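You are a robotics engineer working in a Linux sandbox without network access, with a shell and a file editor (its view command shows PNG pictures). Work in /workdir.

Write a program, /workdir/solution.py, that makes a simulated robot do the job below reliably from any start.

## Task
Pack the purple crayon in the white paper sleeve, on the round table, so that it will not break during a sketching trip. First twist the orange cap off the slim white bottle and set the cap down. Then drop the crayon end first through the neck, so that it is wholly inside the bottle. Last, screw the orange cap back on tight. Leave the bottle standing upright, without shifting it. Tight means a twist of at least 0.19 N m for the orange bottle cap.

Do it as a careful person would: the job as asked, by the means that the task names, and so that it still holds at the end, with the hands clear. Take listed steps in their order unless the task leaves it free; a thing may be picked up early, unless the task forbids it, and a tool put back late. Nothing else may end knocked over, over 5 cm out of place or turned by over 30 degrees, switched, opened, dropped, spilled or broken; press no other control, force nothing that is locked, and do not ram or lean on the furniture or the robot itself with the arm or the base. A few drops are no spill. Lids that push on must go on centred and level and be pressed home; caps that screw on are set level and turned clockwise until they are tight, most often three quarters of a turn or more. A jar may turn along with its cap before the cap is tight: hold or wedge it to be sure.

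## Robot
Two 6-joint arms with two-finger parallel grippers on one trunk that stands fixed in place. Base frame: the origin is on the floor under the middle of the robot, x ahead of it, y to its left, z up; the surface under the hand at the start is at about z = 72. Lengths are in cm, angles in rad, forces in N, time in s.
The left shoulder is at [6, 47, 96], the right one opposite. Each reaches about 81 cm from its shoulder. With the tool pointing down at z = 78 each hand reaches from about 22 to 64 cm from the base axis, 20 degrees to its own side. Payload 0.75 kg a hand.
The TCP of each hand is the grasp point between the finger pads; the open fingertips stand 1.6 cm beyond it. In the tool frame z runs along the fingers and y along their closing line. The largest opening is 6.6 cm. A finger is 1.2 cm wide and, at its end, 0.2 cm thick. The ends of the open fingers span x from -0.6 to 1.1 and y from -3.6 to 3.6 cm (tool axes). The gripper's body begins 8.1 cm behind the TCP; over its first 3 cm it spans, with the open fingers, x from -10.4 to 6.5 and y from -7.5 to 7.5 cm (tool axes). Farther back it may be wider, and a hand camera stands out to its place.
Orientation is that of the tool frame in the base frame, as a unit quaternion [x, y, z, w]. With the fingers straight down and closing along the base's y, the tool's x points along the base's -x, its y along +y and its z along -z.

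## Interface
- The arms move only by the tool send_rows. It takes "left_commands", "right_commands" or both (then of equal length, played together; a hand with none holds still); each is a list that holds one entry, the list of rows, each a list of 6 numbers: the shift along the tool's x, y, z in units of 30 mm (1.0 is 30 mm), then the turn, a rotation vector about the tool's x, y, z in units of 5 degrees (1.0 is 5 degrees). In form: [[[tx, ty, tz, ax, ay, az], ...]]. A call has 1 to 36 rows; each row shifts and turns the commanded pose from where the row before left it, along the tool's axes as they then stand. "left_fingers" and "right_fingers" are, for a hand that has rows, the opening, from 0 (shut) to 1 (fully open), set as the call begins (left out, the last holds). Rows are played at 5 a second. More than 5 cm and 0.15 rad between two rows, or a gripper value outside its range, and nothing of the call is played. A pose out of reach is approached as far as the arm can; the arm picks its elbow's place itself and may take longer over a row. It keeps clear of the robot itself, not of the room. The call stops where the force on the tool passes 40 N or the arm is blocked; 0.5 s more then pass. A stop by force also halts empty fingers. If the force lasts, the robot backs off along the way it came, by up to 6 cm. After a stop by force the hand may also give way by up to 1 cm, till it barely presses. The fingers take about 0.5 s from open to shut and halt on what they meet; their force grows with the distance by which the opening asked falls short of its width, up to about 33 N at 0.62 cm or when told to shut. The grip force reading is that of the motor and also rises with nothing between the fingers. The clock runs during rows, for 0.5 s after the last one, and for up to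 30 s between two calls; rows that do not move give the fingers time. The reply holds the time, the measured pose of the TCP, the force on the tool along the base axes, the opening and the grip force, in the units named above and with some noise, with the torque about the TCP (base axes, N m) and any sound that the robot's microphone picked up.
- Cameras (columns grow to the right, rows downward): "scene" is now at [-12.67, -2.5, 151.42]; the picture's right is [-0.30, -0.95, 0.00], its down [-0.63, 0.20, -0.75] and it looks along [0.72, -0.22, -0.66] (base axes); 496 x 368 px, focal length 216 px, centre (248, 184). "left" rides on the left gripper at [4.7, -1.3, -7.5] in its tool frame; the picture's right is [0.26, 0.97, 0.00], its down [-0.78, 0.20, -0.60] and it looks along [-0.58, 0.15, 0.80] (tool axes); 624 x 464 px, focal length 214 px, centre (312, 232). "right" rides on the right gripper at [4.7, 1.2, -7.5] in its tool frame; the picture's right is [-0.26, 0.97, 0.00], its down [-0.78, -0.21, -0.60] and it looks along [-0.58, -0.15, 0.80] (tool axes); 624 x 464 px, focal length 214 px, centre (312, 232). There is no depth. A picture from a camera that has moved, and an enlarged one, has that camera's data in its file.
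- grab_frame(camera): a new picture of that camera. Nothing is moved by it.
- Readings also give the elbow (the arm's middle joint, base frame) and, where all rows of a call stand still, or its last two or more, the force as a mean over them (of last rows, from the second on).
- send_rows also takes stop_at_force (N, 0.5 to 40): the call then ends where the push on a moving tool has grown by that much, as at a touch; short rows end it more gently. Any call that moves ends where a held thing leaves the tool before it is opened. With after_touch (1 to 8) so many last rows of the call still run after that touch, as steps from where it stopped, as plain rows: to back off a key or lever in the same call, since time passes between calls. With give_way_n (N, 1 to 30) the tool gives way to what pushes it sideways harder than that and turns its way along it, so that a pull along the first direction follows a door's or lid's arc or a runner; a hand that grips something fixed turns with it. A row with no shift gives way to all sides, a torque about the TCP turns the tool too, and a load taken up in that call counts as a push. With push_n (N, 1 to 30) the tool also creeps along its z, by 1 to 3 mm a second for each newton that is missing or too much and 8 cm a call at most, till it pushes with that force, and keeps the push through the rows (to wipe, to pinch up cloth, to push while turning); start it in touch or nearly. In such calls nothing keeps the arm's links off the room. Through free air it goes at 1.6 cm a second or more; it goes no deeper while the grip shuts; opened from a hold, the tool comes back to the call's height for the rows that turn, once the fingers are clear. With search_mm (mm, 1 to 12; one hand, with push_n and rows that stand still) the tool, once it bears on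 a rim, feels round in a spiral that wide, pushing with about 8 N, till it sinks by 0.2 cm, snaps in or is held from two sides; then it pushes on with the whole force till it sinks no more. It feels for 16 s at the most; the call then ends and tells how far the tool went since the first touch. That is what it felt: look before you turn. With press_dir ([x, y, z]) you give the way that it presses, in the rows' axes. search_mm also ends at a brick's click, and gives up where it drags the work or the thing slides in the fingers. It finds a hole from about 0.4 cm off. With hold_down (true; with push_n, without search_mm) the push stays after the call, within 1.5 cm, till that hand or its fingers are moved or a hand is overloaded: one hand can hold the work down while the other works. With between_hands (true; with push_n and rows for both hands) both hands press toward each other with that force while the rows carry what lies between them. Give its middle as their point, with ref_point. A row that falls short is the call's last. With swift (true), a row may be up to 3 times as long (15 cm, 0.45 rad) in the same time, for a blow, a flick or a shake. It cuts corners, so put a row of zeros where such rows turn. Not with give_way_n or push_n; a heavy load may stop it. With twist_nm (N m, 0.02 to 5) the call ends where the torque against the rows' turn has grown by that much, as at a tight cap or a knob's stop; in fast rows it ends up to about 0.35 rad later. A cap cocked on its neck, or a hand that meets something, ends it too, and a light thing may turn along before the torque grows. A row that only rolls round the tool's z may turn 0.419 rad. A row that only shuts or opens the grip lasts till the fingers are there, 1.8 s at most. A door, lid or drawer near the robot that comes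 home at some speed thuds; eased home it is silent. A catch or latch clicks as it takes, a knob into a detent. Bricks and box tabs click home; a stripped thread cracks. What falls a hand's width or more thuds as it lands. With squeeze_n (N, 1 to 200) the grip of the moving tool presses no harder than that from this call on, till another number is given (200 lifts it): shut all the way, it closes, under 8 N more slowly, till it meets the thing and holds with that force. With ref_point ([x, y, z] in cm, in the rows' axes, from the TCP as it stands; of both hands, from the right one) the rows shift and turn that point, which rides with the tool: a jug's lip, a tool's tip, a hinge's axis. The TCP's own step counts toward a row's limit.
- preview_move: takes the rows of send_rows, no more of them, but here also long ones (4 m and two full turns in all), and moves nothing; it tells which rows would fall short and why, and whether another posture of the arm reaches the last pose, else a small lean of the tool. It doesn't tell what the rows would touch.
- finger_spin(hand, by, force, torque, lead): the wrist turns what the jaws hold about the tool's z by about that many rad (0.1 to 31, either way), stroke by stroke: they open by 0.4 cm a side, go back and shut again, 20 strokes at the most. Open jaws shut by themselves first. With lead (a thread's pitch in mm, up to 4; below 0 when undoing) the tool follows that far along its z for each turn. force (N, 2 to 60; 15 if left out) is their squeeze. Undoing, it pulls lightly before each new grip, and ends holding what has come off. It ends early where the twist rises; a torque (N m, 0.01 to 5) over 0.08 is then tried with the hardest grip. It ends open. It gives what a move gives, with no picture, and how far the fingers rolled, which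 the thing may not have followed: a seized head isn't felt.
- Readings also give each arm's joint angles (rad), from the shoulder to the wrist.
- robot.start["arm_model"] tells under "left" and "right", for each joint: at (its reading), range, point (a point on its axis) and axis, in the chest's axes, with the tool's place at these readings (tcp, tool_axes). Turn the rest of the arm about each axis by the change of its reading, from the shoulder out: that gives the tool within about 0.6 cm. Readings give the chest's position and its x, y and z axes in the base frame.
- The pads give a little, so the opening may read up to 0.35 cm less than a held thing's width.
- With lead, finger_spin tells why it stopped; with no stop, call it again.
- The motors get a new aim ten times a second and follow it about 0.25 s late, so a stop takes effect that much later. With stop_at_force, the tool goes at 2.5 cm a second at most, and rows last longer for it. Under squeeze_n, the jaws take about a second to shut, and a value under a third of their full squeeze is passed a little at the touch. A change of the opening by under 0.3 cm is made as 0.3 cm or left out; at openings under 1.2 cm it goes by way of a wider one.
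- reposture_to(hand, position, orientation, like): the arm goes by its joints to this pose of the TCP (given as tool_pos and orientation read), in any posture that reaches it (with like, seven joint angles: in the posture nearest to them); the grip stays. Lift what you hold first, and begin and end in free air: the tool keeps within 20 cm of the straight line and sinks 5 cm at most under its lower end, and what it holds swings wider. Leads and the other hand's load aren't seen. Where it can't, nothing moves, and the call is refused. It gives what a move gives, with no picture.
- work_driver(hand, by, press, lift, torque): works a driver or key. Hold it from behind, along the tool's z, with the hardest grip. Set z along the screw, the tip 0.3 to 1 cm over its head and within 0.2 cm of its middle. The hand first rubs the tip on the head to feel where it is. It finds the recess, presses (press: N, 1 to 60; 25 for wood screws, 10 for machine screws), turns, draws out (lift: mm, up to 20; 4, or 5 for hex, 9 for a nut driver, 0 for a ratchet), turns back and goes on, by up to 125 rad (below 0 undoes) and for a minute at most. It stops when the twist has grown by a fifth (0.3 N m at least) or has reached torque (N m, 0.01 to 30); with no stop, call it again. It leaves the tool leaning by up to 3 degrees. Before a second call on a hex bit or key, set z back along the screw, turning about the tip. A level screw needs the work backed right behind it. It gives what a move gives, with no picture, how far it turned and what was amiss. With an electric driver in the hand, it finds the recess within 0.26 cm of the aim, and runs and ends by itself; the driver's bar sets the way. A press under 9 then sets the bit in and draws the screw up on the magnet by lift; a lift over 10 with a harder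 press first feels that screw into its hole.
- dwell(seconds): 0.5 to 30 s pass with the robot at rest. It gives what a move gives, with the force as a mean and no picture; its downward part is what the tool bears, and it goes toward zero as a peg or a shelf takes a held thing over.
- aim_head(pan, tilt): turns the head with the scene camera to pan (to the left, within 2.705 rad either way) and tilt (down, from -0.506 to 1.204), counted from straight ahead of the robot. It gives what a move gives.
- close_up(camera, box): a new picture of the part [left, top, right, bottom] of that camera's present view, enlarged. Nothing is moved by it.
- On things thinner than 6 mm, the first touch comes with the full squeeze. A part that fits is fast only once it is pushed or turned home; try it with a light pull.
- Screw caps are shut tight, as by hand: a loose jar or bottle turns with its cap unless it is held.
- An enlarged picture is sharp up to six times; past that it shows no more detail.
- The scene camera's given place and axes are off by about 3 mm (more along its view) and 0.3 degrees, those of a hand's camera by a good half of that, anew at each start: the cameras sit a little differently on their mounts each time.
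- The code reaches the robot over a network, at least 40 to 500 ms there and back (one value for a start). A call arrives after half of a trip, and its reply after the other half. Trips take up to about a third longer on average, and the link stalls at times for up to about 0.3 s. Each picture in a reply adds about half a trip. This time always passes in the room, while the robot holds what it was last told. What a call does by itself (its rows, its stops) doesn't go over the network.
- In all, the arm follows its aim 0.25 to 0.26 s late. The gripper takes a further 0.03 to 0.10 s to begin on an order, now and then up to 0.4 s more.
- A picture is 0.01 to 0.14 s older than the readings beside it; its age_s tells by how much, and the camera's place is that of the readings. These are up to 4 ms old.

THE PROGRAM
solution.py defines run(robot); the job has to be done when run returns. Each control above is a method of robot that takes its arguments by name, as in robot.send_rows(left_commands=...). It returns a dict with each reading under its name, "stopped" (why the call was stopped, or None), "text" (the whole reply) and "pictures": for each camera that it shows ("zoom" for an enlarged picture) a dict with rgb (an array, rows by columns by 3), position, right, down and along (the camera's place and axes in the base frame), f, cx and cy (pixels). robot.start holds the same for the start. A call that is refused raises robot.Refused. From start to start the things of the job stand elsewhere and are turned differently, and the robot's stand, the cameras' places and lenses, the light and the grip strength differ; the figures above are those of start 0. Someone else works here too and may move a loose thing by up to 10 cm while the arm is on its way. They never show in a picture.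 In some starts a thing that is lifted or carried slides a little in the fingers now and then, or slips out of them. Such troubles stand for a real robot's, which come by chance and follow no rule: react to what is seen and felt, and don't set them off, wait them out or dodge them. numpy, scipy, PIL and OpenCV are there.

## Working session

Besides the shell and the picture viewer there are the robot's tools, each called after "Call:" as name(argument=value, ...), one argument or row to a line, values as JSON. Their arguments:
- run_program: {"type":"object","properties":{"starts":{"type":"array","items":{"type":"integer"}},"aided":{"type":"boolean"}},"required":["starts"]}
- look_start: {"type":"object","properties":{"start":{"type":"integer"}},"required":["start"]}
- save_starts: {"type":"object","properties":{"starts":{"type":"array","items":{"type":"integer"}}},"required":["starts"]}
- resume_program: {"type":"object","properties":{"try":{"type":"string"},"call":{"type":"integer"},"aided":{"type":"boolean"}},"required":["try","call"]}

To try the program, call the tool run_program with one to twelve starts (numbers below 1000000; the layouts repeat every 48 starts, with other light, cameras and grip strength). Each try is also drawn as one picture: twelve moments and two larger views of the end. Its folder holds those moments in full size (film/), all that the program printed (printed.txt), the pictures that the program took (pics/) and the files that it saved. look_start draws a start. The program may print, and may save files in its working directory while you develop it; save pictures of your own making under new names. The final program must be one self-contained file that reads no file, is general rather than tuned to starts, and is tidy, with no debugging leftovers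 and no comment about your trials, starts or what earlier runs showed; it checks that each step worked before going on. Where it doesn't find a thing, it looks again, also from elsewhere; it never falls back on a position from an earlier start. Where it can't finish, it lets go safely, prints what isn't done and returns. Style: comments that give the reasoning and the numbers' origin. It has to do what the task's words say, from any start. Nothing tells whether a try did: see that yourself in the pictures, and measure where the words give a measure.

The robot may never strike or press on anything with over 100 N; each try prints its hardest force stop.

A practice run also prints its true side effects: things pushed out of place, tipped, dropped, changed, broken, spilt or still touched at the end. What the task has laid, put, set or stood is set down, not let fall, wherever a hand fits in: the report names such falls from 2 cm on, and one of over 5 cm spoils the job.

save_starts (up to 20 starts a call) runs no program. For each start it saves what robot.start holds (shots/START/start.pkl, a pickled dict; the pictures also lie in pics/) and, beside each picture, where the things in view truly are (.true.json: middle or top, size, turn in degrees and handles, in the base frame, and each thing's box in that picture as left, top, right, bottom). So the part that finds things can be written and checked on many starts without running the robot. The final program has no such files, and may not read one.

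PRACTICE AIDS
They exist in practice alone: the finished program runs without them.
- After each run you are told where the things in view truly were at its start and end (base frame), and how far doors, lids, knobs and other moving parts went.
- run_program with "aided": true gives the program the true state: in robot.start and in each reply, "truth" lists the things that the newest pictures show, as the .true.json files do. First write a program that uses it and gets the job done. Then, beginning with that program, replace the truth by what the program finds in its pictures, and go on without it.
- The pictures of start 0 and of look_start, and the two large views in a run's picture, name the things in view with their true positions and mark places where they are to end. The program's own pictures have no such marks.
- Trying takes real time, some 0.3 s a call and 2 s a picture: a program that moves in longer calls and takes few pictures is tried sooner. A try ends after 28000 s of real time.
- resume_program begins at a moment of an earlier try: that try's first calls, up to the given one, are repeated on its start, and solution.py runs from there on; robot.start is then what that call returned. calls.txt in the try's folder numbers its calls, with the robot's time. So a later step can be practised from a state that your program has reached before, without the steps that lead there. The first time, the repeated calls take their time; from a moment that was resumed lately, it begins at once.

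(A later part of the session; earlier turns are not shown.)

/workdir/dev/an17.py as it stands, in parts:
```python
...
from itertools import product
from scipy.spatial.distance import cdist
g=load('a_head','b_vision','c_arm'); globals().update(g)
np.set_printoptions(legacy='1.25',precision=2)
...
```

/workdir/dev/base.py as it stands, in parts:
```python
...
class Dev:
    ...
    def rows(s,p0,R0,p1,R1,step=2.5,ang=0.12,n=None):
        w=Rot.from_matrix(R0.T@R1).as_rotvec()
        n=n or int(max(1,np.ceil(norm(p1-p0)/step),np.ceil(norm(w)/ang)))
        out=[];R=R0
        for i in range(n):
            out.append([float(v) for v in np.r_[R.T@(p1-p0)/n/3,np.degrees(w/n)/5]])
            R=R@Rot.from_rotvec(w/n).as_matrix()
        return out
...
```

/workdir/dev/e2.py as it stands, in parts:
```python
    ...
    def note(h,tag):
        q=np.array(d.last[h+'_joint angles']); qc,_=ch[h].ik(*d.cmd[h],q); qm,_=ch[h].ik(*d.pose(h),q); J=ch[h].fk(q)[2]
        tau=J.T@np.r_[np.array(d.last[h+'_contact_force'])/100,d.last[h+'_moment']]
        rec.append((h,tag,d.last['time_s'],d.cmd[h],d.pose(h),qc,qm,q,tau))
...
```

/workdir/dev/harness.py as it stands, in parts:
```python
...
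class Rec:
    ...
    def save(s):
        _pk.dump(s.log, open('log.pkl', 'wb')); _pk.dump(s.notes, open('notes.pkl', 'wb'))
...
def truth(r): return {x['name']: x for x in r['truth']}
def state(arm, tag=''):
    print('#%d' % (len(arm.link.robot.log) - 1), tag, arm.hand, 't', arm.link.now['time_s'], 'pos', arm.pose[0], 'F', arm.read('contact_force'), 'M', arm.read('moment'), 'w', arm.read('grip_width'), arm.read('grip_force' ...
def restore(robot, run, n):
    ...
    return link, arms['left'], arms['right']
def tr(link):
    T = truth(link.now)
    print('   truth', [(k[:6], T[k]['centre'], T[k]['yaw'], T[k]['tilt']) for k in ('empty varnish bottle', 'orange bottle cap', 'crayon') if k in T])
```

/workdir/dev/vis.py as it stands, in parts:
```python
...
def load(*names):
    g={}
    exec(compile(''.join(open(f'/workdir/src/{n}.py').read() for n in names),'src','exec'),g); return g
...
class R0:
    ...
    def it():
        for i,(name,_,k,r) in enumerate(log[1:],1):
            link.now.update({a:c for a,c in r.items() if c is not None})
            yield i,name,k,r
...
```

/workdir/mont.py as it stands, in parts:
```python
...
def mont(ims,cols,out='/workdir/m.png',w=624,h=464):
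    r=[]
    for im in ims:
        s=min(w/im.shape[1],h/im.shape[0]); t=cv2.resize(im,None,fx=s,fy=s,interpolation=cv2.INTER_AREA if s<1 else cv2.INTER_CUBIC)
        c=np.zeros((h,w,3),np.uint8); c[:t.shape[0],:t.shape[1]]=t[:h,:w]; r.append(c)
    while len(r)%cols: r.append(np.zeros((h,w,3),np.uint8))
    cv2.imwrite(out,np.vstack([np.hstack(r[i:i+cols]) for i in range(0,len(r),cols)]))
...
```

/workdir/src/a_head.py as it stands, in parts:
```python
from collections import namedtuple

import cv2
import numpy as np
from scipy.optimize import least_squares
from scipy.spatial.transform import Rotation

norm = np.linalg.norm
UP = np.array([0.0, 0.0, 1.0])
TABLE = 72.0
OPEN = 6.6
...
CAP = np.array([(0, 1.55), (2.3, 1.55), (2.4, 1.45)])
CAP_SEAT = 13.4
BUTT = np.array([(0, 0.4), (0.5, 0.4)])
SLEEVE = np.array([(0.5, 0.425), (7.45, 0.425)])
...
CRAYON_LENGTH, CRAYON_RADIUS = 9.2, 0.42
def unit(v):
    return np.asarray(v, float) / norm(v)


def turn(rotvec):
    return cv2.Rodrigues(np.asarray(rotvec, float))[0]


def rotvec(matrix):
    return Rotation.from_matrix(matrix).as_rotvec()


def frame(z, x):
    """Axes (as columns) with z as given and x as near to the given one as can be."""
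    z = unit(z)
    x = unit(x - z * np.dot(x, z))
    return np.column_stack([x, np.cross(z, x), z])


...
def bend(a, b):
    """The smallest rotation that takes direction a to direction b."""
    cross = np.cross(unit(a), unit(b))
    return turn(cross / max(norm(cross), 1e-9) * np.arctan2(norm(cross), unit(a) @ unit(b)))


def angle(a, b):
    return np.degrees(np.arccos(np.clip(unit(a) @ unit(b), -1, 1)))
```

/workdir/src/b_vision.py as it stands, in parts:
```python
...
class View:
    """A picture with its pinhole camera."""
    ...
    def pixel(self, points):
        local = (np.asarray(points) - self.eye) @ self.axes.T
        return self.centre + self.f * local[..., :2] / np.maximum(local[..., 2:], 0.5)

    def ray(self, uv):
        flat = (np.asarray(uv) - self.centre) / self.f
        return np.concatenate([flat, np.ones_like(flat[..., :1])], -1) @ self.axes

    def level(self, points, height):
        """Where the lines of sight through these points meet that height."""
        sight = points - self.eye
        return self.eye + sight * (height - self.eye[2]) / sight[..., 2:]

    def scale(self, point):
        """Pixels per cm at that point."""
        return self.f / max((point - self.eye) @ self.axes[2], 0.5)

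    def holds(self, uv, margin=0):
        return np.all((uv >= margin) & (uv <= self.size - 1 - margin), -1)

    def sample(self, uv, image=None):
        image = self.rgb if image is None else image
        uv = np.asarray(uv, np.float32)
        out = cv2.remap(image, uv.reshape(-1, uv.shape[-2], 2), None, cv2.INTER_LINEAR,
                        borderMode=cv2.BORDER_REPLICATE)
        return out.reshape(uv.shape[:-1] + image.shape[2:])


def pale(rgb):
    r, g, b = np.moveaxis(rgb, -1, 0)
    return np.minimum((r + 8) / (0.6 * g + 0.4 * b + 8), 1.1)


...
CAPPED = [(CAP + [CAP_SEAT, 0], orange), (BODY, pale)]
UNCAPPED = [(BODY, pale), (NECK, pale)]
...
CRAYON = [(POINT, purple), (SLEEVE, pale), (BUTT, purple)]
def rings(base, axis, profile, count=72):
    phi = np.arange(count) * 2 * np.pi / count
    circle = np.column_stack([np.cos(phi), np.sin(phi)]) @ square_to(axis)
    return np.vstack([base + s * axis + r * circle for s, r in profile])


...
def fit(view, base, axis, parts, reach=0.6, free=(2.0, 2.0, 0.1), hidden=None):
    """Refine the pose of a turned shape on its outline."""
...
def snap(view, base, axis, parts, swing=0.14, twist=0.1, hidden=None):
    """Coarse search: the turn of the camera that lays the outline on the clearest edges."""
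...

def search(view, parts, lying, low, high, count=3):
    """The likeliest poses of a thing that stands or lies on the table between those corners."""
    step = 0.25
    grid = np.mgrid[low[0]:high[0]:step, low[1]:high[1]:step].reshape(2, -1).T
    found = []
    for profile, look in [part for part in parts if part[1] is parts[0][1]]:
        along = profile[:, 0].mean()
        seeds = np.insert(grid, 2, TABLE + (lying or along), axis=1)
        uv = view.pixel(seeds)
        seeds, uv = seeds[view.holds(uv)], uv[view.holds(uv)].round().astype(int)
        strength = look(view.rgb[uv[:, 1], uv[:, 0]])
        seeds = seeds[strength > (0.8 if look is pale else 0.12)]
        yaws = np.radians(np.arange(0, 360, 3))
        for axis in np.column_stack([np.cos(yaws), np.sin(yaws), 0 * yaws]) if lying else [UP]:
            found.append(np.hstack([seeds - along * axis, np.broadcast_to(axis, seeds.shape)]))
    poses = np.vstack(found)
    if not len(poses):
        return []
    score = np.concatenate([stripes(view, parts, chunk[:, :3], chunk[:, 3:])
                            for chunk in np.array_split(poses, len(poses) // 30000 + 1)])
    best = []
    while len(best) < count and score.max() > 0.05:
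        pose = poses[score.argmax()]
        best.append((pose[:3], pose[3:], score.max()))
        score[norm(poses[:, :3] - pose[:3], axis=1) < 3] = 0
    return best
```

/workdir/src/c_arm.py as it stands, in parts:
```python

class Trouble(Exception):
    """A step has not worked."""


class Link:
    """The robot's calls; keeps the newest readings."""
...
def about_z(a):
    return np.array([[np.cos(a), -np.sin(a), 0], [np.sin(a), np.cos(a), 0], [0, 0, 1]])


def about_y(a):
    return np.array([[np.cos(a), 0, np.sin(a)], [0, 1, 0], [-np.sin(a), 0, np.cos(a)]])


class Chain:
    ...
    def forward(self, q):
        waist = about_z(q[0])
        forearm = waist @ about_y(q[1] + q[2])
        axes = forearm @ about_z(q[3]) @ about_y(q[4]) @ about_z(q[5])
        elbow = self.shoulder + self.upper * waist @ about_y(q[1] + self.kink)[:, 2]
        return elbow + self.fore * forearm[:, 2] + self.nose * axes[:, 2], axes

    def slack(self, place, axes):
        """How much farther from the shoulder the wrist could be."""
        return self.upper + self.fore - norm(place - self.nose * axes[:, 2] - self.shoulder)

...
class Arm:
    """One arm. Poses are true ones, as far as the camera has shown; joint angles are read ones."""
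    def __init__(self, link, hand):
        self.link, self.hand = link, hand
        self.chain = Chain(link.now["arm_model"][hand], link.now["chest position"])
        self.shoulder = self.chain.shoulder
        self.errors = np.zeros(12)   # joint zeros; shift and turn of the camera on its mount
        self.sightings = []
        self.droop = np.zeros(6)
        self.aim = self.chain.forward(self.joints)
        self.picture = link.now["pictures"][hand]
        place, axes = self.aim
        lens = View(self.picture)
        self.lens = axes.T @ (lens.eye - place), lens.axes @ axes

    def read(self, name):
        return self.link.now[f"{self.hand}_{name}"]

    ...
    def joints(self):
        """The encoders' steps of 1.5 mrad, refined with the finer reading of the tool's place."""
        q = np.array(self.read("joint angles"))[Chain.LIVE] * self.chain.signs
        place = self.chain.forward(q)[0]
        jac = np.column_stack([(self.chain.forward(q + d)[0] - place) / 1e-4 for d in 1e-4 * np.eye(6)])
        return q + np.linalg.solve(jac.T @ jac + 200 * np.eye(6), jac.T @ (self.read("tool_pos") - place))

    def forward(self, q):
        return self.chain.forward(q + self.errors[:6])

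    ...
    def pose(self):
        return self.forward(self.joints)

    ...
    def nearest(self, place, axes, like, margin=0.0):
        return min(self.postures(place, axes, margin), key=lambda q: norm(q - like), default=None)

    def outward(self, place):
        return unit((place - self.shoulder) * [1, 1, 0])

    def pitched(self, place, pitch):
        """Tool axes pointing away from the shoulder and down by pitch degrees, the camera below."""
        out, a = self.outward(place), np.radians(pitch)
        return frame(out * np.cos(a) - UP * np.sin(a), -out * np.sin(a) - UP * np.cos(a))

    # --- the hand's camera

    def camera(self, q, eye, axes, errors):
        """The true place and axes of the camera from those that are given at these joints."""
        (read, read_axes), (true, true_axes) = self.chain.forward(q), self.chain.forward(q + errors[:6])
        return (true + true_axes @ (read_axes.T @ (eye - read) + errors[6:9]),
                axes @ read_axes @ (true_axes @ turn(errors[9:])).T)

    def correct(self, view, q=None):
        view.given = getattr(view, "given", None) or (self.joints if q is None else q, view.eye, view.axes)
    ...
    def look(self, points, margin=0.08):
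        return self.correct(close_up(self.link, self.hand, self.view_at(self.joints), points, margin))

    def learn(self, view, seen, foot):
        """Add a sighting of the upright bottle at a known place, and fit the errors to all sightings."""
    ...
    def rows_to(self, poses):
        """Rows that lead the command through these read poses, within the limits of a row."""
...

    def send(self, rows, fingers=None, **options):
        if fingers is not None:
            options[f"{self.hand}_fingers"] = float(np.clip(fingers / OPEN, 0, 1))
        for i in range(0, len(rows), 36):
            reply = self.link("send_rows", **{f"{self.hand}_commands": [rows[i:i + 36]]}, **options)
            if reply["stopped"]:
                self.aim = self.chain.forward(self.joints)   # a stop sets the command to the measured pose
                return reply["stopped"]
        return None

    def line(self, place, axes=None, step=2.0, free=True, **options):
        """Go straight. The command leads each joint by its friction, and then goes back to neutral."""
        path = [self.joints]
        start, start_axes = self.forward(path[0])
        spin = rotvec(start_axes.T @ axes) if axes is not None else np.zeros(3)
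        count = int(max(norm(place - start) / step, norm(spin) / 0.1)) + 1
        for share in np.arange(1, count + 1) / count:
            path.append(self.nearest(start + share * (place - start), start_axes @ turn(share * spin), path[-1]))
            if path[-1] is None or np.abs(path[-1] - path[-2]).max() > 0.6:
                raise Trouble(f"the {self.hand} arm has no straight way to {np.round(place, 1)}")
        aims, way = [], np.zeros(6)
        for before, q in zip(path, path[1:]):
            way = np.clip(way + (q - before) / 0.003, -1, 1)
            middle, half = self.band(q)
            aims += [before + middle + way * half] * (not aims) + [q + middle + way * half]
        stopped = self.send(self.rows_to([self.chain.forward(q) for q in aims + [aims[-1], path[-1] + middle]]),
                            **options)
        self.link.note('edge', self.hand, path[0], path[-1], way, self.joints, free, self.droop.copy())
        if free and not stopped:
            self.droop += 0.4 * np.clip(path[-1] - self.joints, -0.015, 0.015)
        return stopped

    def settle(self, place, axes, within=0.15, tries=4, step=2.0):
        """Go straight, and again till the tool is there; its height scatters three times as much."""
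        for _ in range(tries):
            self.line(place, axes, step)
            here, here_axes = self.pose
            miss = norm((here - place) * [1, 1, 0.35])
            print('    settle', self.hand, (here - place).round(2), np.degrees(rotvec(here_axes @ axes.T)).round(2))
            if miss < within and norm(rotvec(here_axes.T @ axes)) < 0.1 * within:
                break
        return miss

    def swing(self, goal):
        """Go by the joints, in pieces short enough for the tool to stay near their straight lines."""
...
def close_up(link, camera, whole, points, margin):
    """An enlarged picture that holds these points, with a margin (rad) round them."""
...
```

```bash
cd /workdir; python - <<'E'
s=open('src/a_head.py').read()
s=s.replace("from collections import namedtuple\n","from collections import namedtuple\nfrom itertools import product\n").replace("from scipy.spatial.transform","from scipy.spatial.distance import cdist\nfrom scipy.spatial.transform")
s=s.replace("CAP_SEAT = 13.4\n","CAP_SEAT, RIM = 13.4, 15.0\n")
open('src/a_head.py','w').write(s)

s=open('src/b_vision.py').read()
s=s.replace("best.append((pose[:3], pose[3:], score.max()))","best.append((pose[:3], pose[3:]))")
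s=s.replace("def search(view, parts, lying, low, high, count=3):\n","def search(view, parts, middle, radius, count):\n")
s=s.replace("""    step = 0.25
    grid = np.mgrid[low[0]:high[0]:step, low[1]:high[1]:step].reshape(2, -1).T
""","""    lying = parts is CRAYON
    grid = middle[:2] + np.mgrid[-radius:radius:0.25, -radius:radius:0.25].reshape(2, -1).T
""").replace("TABLE + (lying or along)","TABLE + (CRAYON_RADIUS if lying else along)")
s+='''

def locate(view, parts, middle, radius, rise=0.01, hidden=None):
    """The thing's pose on the table near that place, or None where no outline there bears it out."""
    lying = parts is CRAYON
    fits = [fit(view, base, axis, parts, 0.4 if lying else 1.2, (1.5, rise, 0.1 if lying else 0.03), hidden)
            for base, axis in search(view, parts, middle, radius, 2)]
    seen = max(filter(None, fits), key=lambda seen: seen.share.mean(), default=None)
    print('    locate', len(parts), seen and (seen.base.round(2), seen.share.round(2)))  # dbg
    if seen is None or seen.share.mean() < 0.6 or seen.share[0] < 0.35:
        return None
    if lying:
        butt, tip = view.level(seen.base + np.outer([0, CRAYON_LENGTH], seen.axis), seen.base[2])
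        seen = seen._replace(base=butt, axis=unit(tip - butt))
    return seen
'''
open('src/b_vision.py','w').write(s)

s=open('src/c_arm.py').read()
s=s.replace("        self.droop = np.zeros(6)\n","        self.droop = np.zeros(6)\n        self.rest = None             # the pose in which what it carries would rest on the table\n")
s=s.replace('''    # --- the hand's camera
''','''    def over(self, place, axis, roll):
        """Tool axes pointing down along that axis, with the last joint at this angle."""
        q = self.nearest(place, bend(UP, axis) @ self.pitched(place, 90), HOME)
        if q is None:
            raise Trouble(f"the {self.hand} arm cannot reach down at {np.round(place, 1)}")
        return self.forward(np.append(q[:5], roll))[1]

    # --- the hand's camera

    def hides(self, view, points):
        """Which points the fingers cover: wedges that grow by 0.3 cm a cm from tips 1.7 cm wide."""
        place, axes = self.pose
        sight = points[:, None] + np.linspace(0, 1, 120)[:, None] * (view.eye - points)[:, None]
        x, y, z = np.moveaxis((sight - place) @ axes, -1, 0)
        wedge, out = 0.3 * (TIP - z), np.abs(y) - self.read("grip_width") / 2
        return np.any((z < TIP + 0.1) & (np.abs(x - 0.25) < 1.0 + wedge) & (out > -0.1) & (out < 0.5 + wedge), 1)
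''')
a=s.index('    def send(self'); b=s.index('    def line(')
s=s[:a]+'''    def send(self, rows, fingers=None, **options):
        """Play rows. A stop is trouble unless one was asked for."""
        if fingers is not None:
            options[f"{self.hand}_fingers"] = float(np.clip(fingers / OPEN, 0, 1))
        for i in range(0, len(rows), 36):
            stopped = self.link("send_rows", **{f"{self.hand}_commands": [rows[i:i + 36]]}, **options)["stopped"]
            if stopped:
                self.aim = self.chain.forward(self.joints)   # a stop sets the command to the measured pose
                if "twist_nm" in options:
                    return stopped
                raise Trouble(f"the {self.hand} arm was stopped: {stopped}")
        return None

    def open(self, width=OPEN):
        self.send([STILL] * 2, fingers=width)

    def grip(self, squeeze, width):
        """Shut the fingers on a thing of that width; the pads give by up to 0.35 cm."""
        self.send([STILL] * 6, fingers=0, squeeze_n=squeeze)
        self.check_grip(width)

    def check_grip(self, width):
        if not width - 0.5 < self.read("grip_width") < width + 0.25:
            raise Trouble(f"the {self.hand} fingers read {self.read('grip_width')} cm on a thing of {width} cm")

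    def nudge(self, shift):
        """Move the command alone, as for a light lasting push."""
        self.send(self.rows_to([(self.aim[0] + shift, self.aim[1])]))

    def roll(self, by, rate, rise=0.0, **options):
        """Turn the last joint alone, by rate rad a row at most."""
        count = int(abs(by) / rate) + 1
        place, axes = self.aim
        self.aim = place - rise * axes[:, 2], axes @ about_z(by)
        row = [0.0, 0.0, float(-rise / count / 3.0), 0.0, 0.0, float(np.degrees(by / count) / 5.0)]
        return self.send([row] * count + [STILL] * 2, **options)

'''+s[b:]
a=s.index('        stopped = self.send(self.rows_to([self.chain'); b=s.index('    def settle(')
s=s[:a]+'''        self.send(self.rows_to([self.chain.forward(q) for q in aims + [aims[-1], path[-1] + middle]]))
        self.link.note('edge', self.hand, path[0], path[-1], way, self.joints, free, self.droop.copy())  # dbg
        if free:
            self.droop += 0.4 * np.clip(path[-1] - self.joints, -0.015, 0.015)

    def lower(self, place, axes):
        """Go down to where something stops the tool at about that place."""
        for depth in (0.5, 1.0, 1.5, 2.0):
            self.line(place - depth * UP, axes, step=0.6, free=False)
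            print('    lower', depth, (self.pose[0] - place).round(2), self.read('contact_force'))  # dbg
            if self.pose[0][2] > place[2] - depth + 0.7:
                return
        raise Trouble(f"nothing bears the {self.hand} tool at {np.round(place, 1)}")

'''+s[b:]
s=s.replace("def line(self, place, axes=None, step=2.0, free=True, **options):","def line(self, place, axes=None, step=2.0, free=True):")
s=s.replace("np.degrees(rotvec(here_axes @ axes.T)).round(2))\n","np.degrees(rotvec(here_axes @ axes.T)).round(2))  # dbg\n")
s=s.replace('''class Trouble(''','''TIP = 1.6
STILL = [0.0] * 6
HOME = np.array([0, 0, 2, 0, 1.4, 0])


def block(x, y, z):
    return list(product(*[np.linspace(low, high, int((high - low) / 2.6) + 2) for low, high in (x, y, z)]))


HULL = np.array(block((-2.6, 2.6), (-7.5, 7.5), (-11.5, -7.5)) + block((-10.4, 6.5), (-2.3, 2.3), (-13, -8))
                + block((-3, 3), (-3, 3), (-24, -13))
                + [(x * (0.85 + 0.3 * d), y * (3.5 + 0.3 * d), TIP - d)
                   for x in (-1, 0, 1) for y in (-1, 1) for d in (0, 2.3, 4.6, 7)])


def hull(place, axes):
    return place + HULL @ axes.T


class Trouble(''')
open('src/c_arm.py','w').write(s)
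E
cat > src/d_room.py <<'E'


class Scene:
    """The head's camera."""

    MIDDLE = np.array([46.0, 0.0, TABLE])   # of the stretch of table that the arms reach

    def __init__(self, link):
        self.link = link
        self.whole = View(link.now["pictures"]["scene"])
        self.things = self.bare = self.centre = None

    def zoom(self, points, margin=0.02):
        return close_up(self.link, "scene", self.whole, np.asarray(points), margin)

    def views(self):
        """Enlarged pictures of the table: its middle first, then the parts round it."""
        for shift in [(0, 0), (0, -35), (0, 35), (20, 0)]:
            yield self.zoom([self.MIDDLE + (shift[0] + x, shift[1] + y, z)
                             for x in (-22, 22) for y in (-34, 34) for z in (0, 8)], 0)

    def find_near(self, parts, place, radius=11):
        return locate(self.zoom([place + 4 * UP]), parts, place, radius)

    def find(self, parts, last=None):
        """Look where the thing was last, then over the whole table."""
        seen = None if last is None else self.find_near(parts, last)
        if seen:
            return seen
        for view in self.views():
            for base, axis in search(view, parts, self.MIDDLE, 50, 3):
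                seen = self.find_near(parts, base + (parts is CRAYON) * axis * CRAYON_LENGTH / 2, 7)
                if seen:
                    return seen
        return None

    def survey(self):
        """Sort the picture into bare cloth, things on it, and what lies beyond the table."""
        self.whole = View(self.link("grab_frame", camera="scene")["pictures"]["scene"])
        rgb = cv2.GaussianBlur(self.whole.rgb, (0, 0), 0.8)
        cloth = ((pale(rgb) < 0.84) | (rgb[..., 1:].min(-1) > 240)).astype(np.uint8)
        _, labels, stats, centres = cv2.connectedComponentsWithStats(cv2.morphologyEx(cloth, cv2.MORPH_OPEN, np.ones((3, 3))))
        middle = labels[self.whole.size[1] // 3:].ravel()
        table = 1 + np.bincount(middle)[1:].argmax()
        area = cv2.fillConvexPoly(np.zeros_like(cloth), cv2.convexHull(cv2.findNonZero((labels == table).astype(np.uint8))), 1)
        self.things = (area & ~cloth & 1).astype(np.float32)
        self.bare = cv2.distanceTransform(area & cloth, cv2.DIST_L2, 5)
        self.centre = self.whole.level(self.whole.eye + self.whole.ray(centres[table]), TABLE)

    def room_at(self, places):
        """How far (cm) the cloth is bare round these places on the table."""
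        uv = self.whole.pixel(places)
        return self.whole.sample(uv[:, None], self.bare)[:, 0] / self.whole.scale(self.MIDDLE) * self.whole.holds(uv)

    def crowded(self, points):
        """How many of these points may lie in a thing: it is seen both there and on the table below."""
        below = points * [1, 1, 0] + TABLE * UP
        return np.sum(np.minimum(*[self.whole.sample(self.whole.pixel(p), self.things) for p in (points, below)]))
E
cat > src/e_job.py <<'E'


Grasp = namedtuple("Grasp", "cost arm place axes tilt end")

TURN_REACH, HOLD_REACH = 57.3, 78.0
STROKE = 2.8
PITCH = 0.3
ON_CAP = CAP_SEAT + 1.9
HOLD_HEIGHT = 9.3


def spread(points, foot):
    """The least distance from these points to the bottle that stands there."""
    return np.hypot(np.maximum(norm(points[:, :2] - foot[:2], axis=1) - 1.55, 0),
                    np.maximum(points[:, 2] - TABLE - 16, 0)).min()


def span(arm, places):
    return norm(places[..., :2] - arm.shoulder[:2], axis=-1)


class Job:
    def __init__(self, robot):
        self.link = Link(robot)
        self.scene = Scene(self.link)
        self.arms = [Arm(self.link, "left"), Arm(self.link, "right")]
        self.shape = CAPPED
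        self.foot = self.home = None
        self.touched = False
        self.crayon = self.cap = None
        self.packed = False

    # --- getting about

    def other(self, arm):
        return self.arms[arm is self.arms[0]]

    def clearance(self, arm, place, axes):
        """The hand's distance from the table, the bottle and the other hand."""
        points = hull(place, axes)
        return min(points[:, 2].min() - TABLE, np.inf if self.foot is None else spread(points, self.foot),
                   cdist(points[::2], hull(*self.other(arm).pose)[::2]).min() - 1)

    def travel(self, arm, goal):
        """Swing to these joints, raising the arm by its shoulder on the way where the hand would pass too near."""
        start = arm.joints
        needed = min(5, *[0.8 * self.clearance(arm, *arm.forward(q)) for q in (start, goal)])
        for lift in (0, 0.15, 0.3, 0.45):
            up = lift * np.eye(6)[1]
            stops = [start, start - up, goal - up, goal] if lift else [start, goal]
            poses = [arm.forward(q) for a, b in zip(stops, stops[1:]) for q in np.linspace(a, b, 20)]
            over = max(self.scene.crowded(hull(*pose)) for pose in poses[5:-5])
            if min(self.clearance(arm, *pose) for pose in poses) >= needed and (over < 8 or lift > 0.4):
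                break
        else:
            raise Trouble(f"the {arm.hand} arm has no free way")
        print('  travel', arm.hand, goal.round(2), 'lift', lift, 'crowd', round(over))  # dbg
        for q in stops[1:]:
            arm.swing(q)

    def go(self, arm, place, axes, like=None):
        q = arm.nearest(place, axes, arm.joints if like is None else like)
        if q is None:
            raise Trouble(f"the {arm.hand} arm cannot reach {np.round(place, 1)}")
        self.travel(arm, q)

    def park(self, arm):
        """Put down what the hand has, back away from it and go out of the head camera's sight."""
        if arm.rest and arm.read("grip_width") > 0.3:
            self.set_down(arm)
        arm.rest = None
        if arm.read("grip_width") < OPEN - 0.3:
            arm.open()
        place, axes = arm.pose
        if place[2] < TABLE + 20:
            arm.line(place + 8 * (UP if axes[2, 2] < -0.7 else -axes[:, 2]))
        side = np.array([24, np.sign(arm.shoulder[1]) * 38, 104])
        if norm(place - side) > 6:
            self.go(arm, side, arm.pitched(side, 90), HOME)

    def clear(self):
        for arm in sorted(self.arms, key=lambda arm: arm.pose[1][2, 2]):   # the steeper hand is the upper one
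            self.park(arm)

    def set_down(self, arm):
        place, axes = arm.rest
        if arm.pose[0][2] > place[2] + 5:
            self.go(arm, place + 5 * UP, axes)
        arm.line(place + UP, axes)
        arm.lower(place, axes)
        arm.line(arm.pose[0], free=False)
        arm.rest = None
        arm.open()

    # --- finding things

    def find_bottle(self):
        """Find the bottle anew, with the cap or without; tell how far it is from where it was."""
        seen = None
        if self.foot is not None:
            view = self.scene.zoom([self.foot + 6 * UP])
            for shape in (CAPPED, UNCAPPED):
                seen = locate(view, shape, self.foot, 11 if shape is CAPPED else 3)
                if seen:
                    break
        if not seen:
            shape = self.shape
            seen = self.scene.find(shape, self.foot)
        if not seen:
            raise Trouble("the bottle is not to be seen standing on the table")
        moved = np.zeros(3) if self.foot is None else seen.base - self.foot
        if self.home is None:
            self.home = seen.base
        elif not self.touched and norm(moved) > 1:
            self.home = self.home + moved   # someone else has put it there, so there it belongs
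        self.shape, self.foot, self.touched = shape, seen.base, False
        return norm(moved)

    def viewpoint(self, arm, target, back, side, height, roll):
        """Joints that aim the hand's camera at the target from as near to that place as the arm gets."""
        out = arm.outward(target)
        for back in np.arange(back, back + 40, 1.5):
            eye = target - back * out + side * np.cross(UP, out) + height * UP
            axes = frame(target - eye, -out - UP) @ about_z(roll) @ about_y(0.3)
            place = eye - axes @ arm.lens[0]
            q = arm.nearest(place, axes, HOME, 0.1)
            if q is not None and arm.chain.slack(place, axes) > 1 and self.clearance(arm, place, axes) > 4:
                return q
        return None

    def sight(self, arm):
        """Let the arm learn from a look at the bottle."""
        new = len(arm.sightings) < 2
        view = arm.look(rings(self.foot, UP, [(0, 1.5), (16, 1.5)], 8), 0.16 if new else 0.08)
        seen = fit(view, *snap(view, self.foot, UP, self.shape, 0.16 if new else 0.1, hidden=arm.hides),
                   self.shape, hidden=arm.hides)
        miss = None  # dbg
        if seen and seen.share.min() > 0.4 and seen.share.mean() > 0.6:
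            miss = arm.learn(view, seen, self.foot)
        print('  sight', arm.hand, seen and ((seen.base + 10 * seen.axis - self.foot - 10 * UP).round(2), np.degrees(seen.axis[:2]).round(1), seen.share.round(2)), miss and round(miss, 1), np.degrees(arm.errors[:6]).round(1), arm.errors[6:9].round(2))  # dbg

    def calibrate(self, arm):
        """Look at the bottle from several sides till the arm's joint zeros are known."""
        for _ in range(3):
            if len(arm.sightings) >= 4:
                return
            for view in [(10, 0, 23, 0), (12, 10, 22, 0), (6, 0, 22, 1.5), (6, 0, 22, -1.5), (12, -10, 22, 0),
                         (20, 0, 15, 0)]:
                q = self.viewpoint(arm, self.foot + 8 * UP, *view)
                if q is not None:
                    self.travel(arm, q)
                    self.sight(arm)
            self.park(arm)
            if self.find_bottle() > 0.4:
                arm.sightings, arm.errors = [], np.zeros(12)
        if len(arm.sightings) < 4:
            raise Trouble(f"the {arm.hand} camera does not make out the bottle")

    def find(self, parts, last, name):
        """Find a thing on the table with the head's camera, else from above with those of the hands."""
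        seen = self.scene.find(parts, last)
        behind = self.foot + 7 * unit((self.foot - self.scene.whole.eye) * [1, 1, 0])
        for arm, roll in product(sorted(self.arms, key=lambda arm: span(arm, behind)), (1.5, -1.5)):
            if seen:
                return seen
            self.calibrate(arm)
            q = self.viewpoint(arm, behind, 5, 0, 35, roll)
            if q is not None:
                self.travel(arm, q)
                seen = locate(arm.look([behind], 0.5), parts, behind, 25, hidden=arm.hides)
                self.park(arm)
        if not seen:
            raise Trouble(f"the {name} is not to be seen")
        return seen

    # --- the bottle

    def hold(self, arm, pitch):
        """Take the bottle's body from the side."""
        self.calibrate(arm)
        for _ in range(3):
            place = self.foot + HOLD_HEIGHT * UP
            axes = arm.pitched(place, pitch)
            self.go(arm, place - 9 * axes[:, 2], axes, 0 * HOME)
            if self.find_bottle() < 0.8:
                break
        else:
            raise Trouble("the bottle does not stay in its place")
        self.touched = True
        arm.settle(place - 4 * axes[:, 2], axes, 0.3, 2)
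        arm.line(place, axes, 1.0)
        arm.grip(30, 3.0)
        arm.nudge(-0.4 * UP)
        state(arm, 'hold'); tr(self.link, 1)  # dbg

    def carry(self, goal):
        """Move the bottle just clear of the table."""
        arm = min(self.arms, key=lambda arm: max(span(arm, self.foot), span(arm, goal)))

        def bent(pitch):
            """How far the wrist keeps from straight, where it could not steer, and from its stop."""
            ends = [arm.nearest(p, arm.pitched(p, pitch), 0 * HOME, 0.15) for foot in (self.foot, goal)
                    for p in (foot + HOLD_HEIGHT * UP, foot + (HOLD_HEIGHT + 3) * UP - 8 * arm.outward(foot))]
            return min(-1 if q is None else min(-q[4], 0.6) for q in ends)

        pitch = max((25, 15, 35, 5, 45), key=bent)
        self.hold(arm, pitch)
        arm.rest = place, axes = arm.pose
        way = goal - self.foot
        for _ in range(3):
            arm.line(place + 1.5 * UP, step=0.7, free=False)
            place, axes = place + way, bend(arm.outward(place), arm.outward(place + way)) @ axes
            arm.line(place + 1.5 * UP, axes, 1.0, free=False)
            arm.check_grip(3.0)
            arm.rest, self.foot = (place, axes), goal
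            arm.lower(place, axes)
            seen = self.scene.find_near(self.shape, goal, 3)
            state(arm, 'carried'); tr(self.link)  # dbg
            if not seen or norm(seen.base - goal) < (0.3 if goal is self.home else 1.0):
                break
            (place, axes), way = arm.pose, goal - seen.base
        arm.line(arm.pose[0], free=False)
        arm.rest = None
        self.park(arm)
        self.find_bottle()

    def grasps(self, crayon):
        """The ways in which a hand can take the crayon so that it can then hold it upright."""
        middle = crayon.base + crayon.axis * CRAYON_LENGTH / 2
        for arm, end, tilt, lean, offset in product(self.arms, (1, -1), (30, 22, 14, 6), (0, 5, -5, 10, -10), (1, 0, 2)):
            lead, a = end * crayon.axis, np.radians(tilt)
            axes = turn(lead * np.radians(lean)) @ frame(lead * np.sin(a) - UP * np.cos(a), lead)
            place = middle - offset * lead - (TIP + 0.6 * np.tan(a) - CRAYON_RADIUS / np.cos(a)) * axes[:, 2]
            low = arm.nearest(place, axes, HOME, 0.1)
            high = None if low is None else arm.nearest(place + 8 * UP, axes, low, 0.07)
            if high is not None and min(abs(low[4]), abs(high[4])) > 0.3 and np.abs(high - low).max() < 0.9 \
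                    and arm.chain.slack(place - UP, axes) > 0.7:
                cost = abs(lean) / 5 + abs(tilt - 24) / 16 + abs(offset - 1) / 2 + (end < 0) / 3
                yield Grasp(cost + self.scene.crowded(hull(place, axes)) / 4, arm, place, axes, tilt, end)

    def prepare(self):
        """With the hands clear, see that the bottle stands where they can work on it; return turner and holder."""
        self.clear()
        self.find_bottle()
        self.scene.survey()
        hulls = []
        if not self.packed:
            self.crayon = self.find(CRAYON, self.crayon and self.crayon.base, "crayon")
            hulls = [hull(grasp.place, grasp.axes) for grasp in sorted(self.grasps(self.crayon), key=lambda g: g.cost)]

        def fit_for_work(foot, spare):
            near, far = sorted(span(arm, foot) for arm in self.arms)
            return (near < TURN_REACH - spare and far < HOLD_REACH - spare
                    and (not hulls or any(spread(points, foot) > 2.2 + spare for points in hulls)))

        if not fit_for_work(self.foot, 0):
            places = np.insert(self.foot[:2] + np.mgrid[-25:25, -25:25].reshape(2, -1).T, 2, TABLE, axis=1)
            far = norm(places - self.foot, axis=1)
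            free = (self.scene.room_at(places) > np.minimum(4, far - 3.5))
            goal = next((place for place in places[free][np.argsort(far[free])] if fit_for_work(place, 1.5)), None)
            if goal is None:
                raise Trouble("there is no place where both hands reach the bottle")
            self.carry(goal)
            self.scene.survey()
        return sorted(self.arms, key=lambda arm: span(arm, self.foot))

    # --- the cap

    def see(self, arm, parts, base, axis, reach=0.6, hidden=None):
        """Measure a thing with the hand's camera near where it should be."""
        view = arm.look(np.vstack([rings(base, axis, profile, 8) for profile, _ in parts]))
        seen = fit(view, base, axis, parts, reach, hidden=hidden or arm.hides)
        print('  see', len(parts), seen and ((seen.base - base).round(2), np.degrees(seen.axis - axis).round(1), seen.share.round(2)))  # dbg
        if not seen or seen.share[0] < 0.4:
            raise Trouble(f"the {arm.hand} camera does not find the thing where it should be")
        return seen

    def grip_cap(self, arm, roll):
        """Take the cap on the held bottle from above, with the wrist's axis on that of the bottle."""
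        base, axis = self.foot, UP
        self.go(arm, base + (ON_CAP + 7) * UP, arm.over(base + (ON_CAP + 7) * UP, UP, roll), HOME)
        for height in (ON_CAP + 1, ON_CAP):
            base, axis = self.see(arm, CAPPED, base, axis, 1.0 if height > ON_CAP else 0.4)[:2]
            place = base + height * axis
            arm.settle(place, arm.over(place, axis, roll), 0.15 if height == ON_CAP else 0.4)
        arm.grip(30, 3.1)
        state(arm, 'cap'); tr(self.link)  # dbg
        return base, axis

    def cap_spot(self, turner, holder):
        """A pose in which the turner sets the cap on bare cloth, toward the table's middle."""
        places = np.insert(self.foot[:2] + np.mgrid[-24:25:1.5, -24:25:1.5].reshape(2, -1).T, 2, TABLE, axis=1)
        cost = 0.15 * norm(places - self.scene.centre, axis=1) + 0.1 * norm(places - self.foot, axis=1)
        cost -= np.minimum(self.scene.room_at(places), 7) + 10 * (span(turner, places) < TURN_REACH - 2)
        if self.crayon:
            middle = self.crayon.base + self.crayon.axis * CRAYON_LENGTH / 2
            cost -= 0.5 * np.minimum(norm(places - middle, axis=1), 18)
        held = self.foot + HOLD_HEIGHT * UP
        holding = hull(held, holder.pitched(held, 5))
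        for place in places[np.argsort(cost)] + (ON_CAP - CAP_SEAT) * UP:
            if 30 < span(turner, place) < TURN_REACH - 2:
                axes = turner.over(place, UP, -STROKE)
                points = hull(place, axes)
                if spread(points, self.foot) > 4 and cdist(points, holding).min() > 5 and self.scene.crowded(points) < 4:
                    return place, axes
        raise Trouble("there is no bare place for the cap")

    def regrip(self, arm, roll):
        """Let go of the cap, turn the wrist to this angle and take the cap again."""
        arm.open(4.5)
        arm.roll(roll - arm.joints[5], 0.4)
        arm.grip(30, 3.1)

    def uncap(self):
        turner, holder = self.prepare()
        if self.shape is UNCAPPED:
            return
        self.calibrate(turner)
        self.calibrate(holder)
        spot = self.cap_spot(turner, holder)
        self.hold(holder, 5)
        base, axis = self.grip_cap(turner, STROKE)
        turner.roll(-0.8, 0.1)
        state(turner, 'broke'); tr(self.link, 1)  # dbg
        turner.roll(0.8 - 2 * STROKE, 0.25, rise=0.8 * PITCH)
        self.regrip(turner, 0)
        turner.roll(-STROKE, 0.25, rise=0.4 * PITCH)
        state(turner, 'undone'); tr(self.link, 1)  # dbg
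        place, axes = turner.pose
        turner.line(place + 1.2 * axis, axes, 0.4, free=False)
        state(turner, 'lifted'); state(holder); tr(self.link, 1)  # dbg
        turner.rest = spot
        turner.line(place + 6 * axis, axes, 1.0, free=False)
        turner.check_grip(3.1)
        self.set_down(turner)
        self.cap = spot[0] * [1, 1, 0] + TABLE * UP
        self.clear()
        self.find_bottle()
        tr(self.link)  # dbg
        if self.shape is not UNCAPPED:
            raise Trouble("the cap is still on the bottle")
E
python - <<'E'
s=open('/workdir/dev/harness.py').read()
a=s.index('def tr(link)')
s=s[:a]+'''def tr(link, fresh=0):
    if 'truth' not in link.now: return
    if fresh: link('grab_frame', camera='scene')
    T = truth(link.now)
    print('   truth', [(k[:6], T[k]['centre'], T[k]['yaw'], T[k]['tilt']) for k in ('empty varnish bottle', 'orange bottle cap', 'crayon') if k in T])
'''
open('/workdir/dev/harness.py','w').write(s)
E
cat > dev/e12.py <<'E'

def run(robot):
    robot=Rec(robot)
    try:
        job=Job(robot); job.scene.survey(); job.uncap()
    except Trouble as t: print('TROUBLE',t)
    finally: robot.save()
E
cat > mk.sh <<'E'
cat src/a_head.py src/b_vision.py src/c_arm.py src/d_room.py src/e_job.py dev/harness.py dev/$1.py > solution.py; python -m py_compile solution.py
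E
sh mk.sh e12
cat > dev/an18.py <<'E'
import sys; sys.path.insert(0,'dev')
from vis import *
g=load('a_head','b_vision','c_arm','d_room'); globals().update(g)
ims=[]
for s in (0,9,15,19,1,30):
    st=pickle.load(open(f'shots/{s}/start.pkl','rb'))
    class Lk:
        now=st
        def __call__(s,*a,**k): return st
    S=Scene(Lk()); S.survey(); im=S.whole.rgb[:,:,::-1].copy(); im[S.things>0]=im[S.things>0]*0.5+[0,0,127]; im[S.bare>9]=im[S.bare>9]*.6+[0,100,0]
    print(S.centre); ims.append(im.astype(np.uint8))
mont(ims,3,w=496,h=368)
E
python dev/an18.py
```

```text
[ 43.564 -13.658  72.   ]
[ 44.296 -20.363  72.   ]
[42.966 15.473 72.   ]
[ 45.454 -19.704  72.   ]
[ 47.078 -15.457  72.   ]
[ 44.942 -24.804  72.   ]
```

View /workdir/m.png

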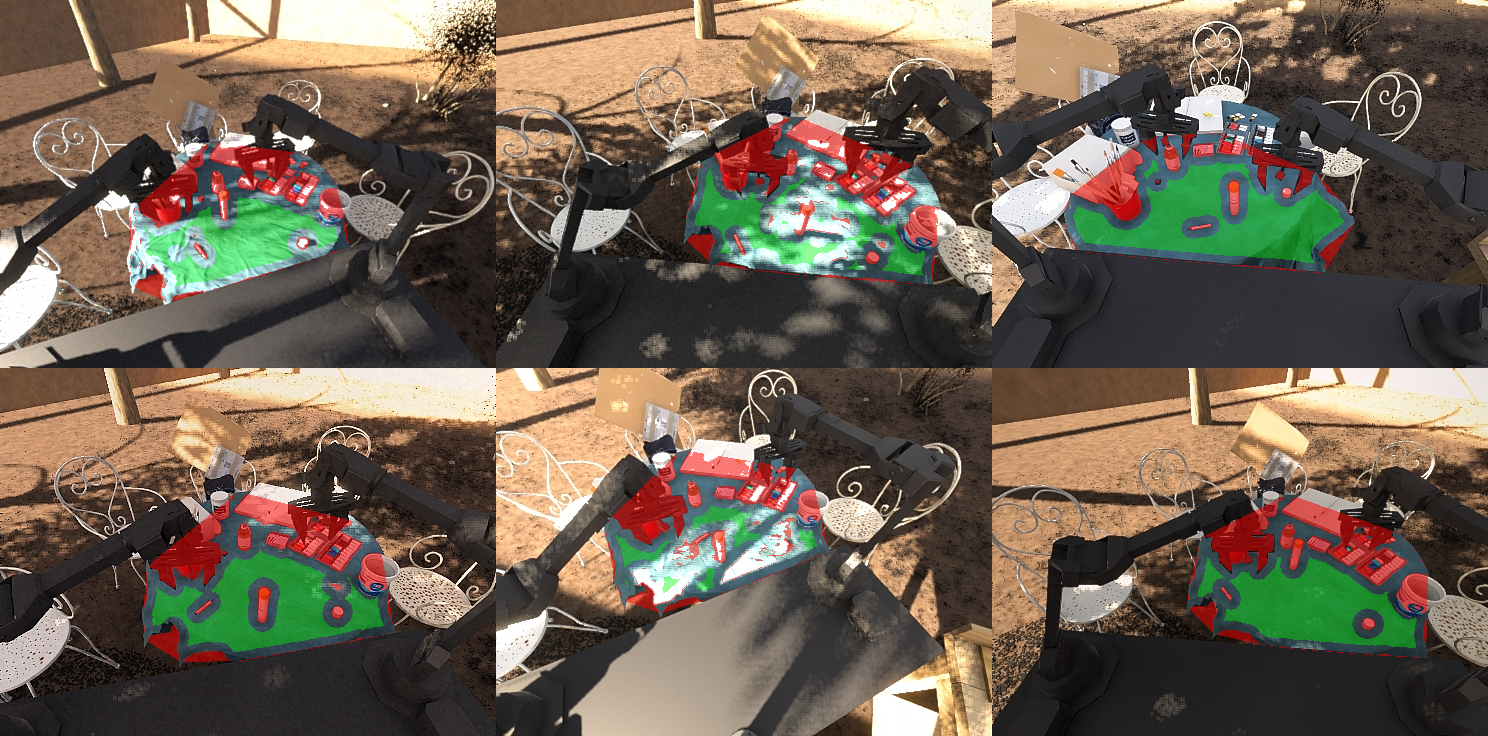

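```bash
cd /workdir; python - <<'E'
s=open('src/d_room.py').read()
a=s.index('    def survey(self)'); b=s.index('    def room_at')
s=s[:a]+'''    def survey(self):
        """Sort the picture into bare cloth, things on it, and what lies beyond the table."""
        self.whole = View(self.link("grab_frame", camera="scene")["pictures"]["scene"])
        rgb = cv2.GaussianBlur(self.whole.rgb, (0, 0), 0.8)
        cloth = np.uint8(pale(rgb) < np.interp(rgb[..., 1], (170, 245), (0.84, 1.02)))   # sunlit cloth burns out
        _, labels, _, centres = cv2.connectedComponentsWithStats(cv2.morphologyEx(cloth, cv2.MORPH_OPEN, np.ones((3, 3))))
        table = 1 + np.bincount(labels[self.whole.size[1] // 3:].ravel())[1:].argmax()
        top = cv2.fillConvexPoly(0 * cloth, cv2.convexHull(cv2.findNonZero(np.uint8(labels == table))), 1)
        self.covered, self.things = np.float32(1 - cloth), np.float32(top > cloth)
        self.bare = cv2.distanceTransform(top & cloth, cv2.DIST_L2, 5)
        self.centre = self.whole.level(self.whole.eye + self.whole.ray(centres[table]), TABLE)

'''+s[b:]
s=s.replace("self.things = self.bare = self.centre = None","self.covered = self.things = self.bare = np.zeros(self.whole.size[::-1], np.float32)\n        self.centre = self.MIDDLE")
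s=s.replace("return np.sum(np.minimum(*[self.whole.sample(self.whole.pixel(p), self.things) for p in (points, below)]))","return (self.whole.sample(self.whole.pixel(points), self.covered)\n                @ self.whole.sample(self.whole.pixel(below), self.things))")
open('src/d_room.py','w').write(s)
E
sed -i 's/job.scene.survey(); //' dev/e12.py; sh mk.sh e12
```

```text
(no output)
```

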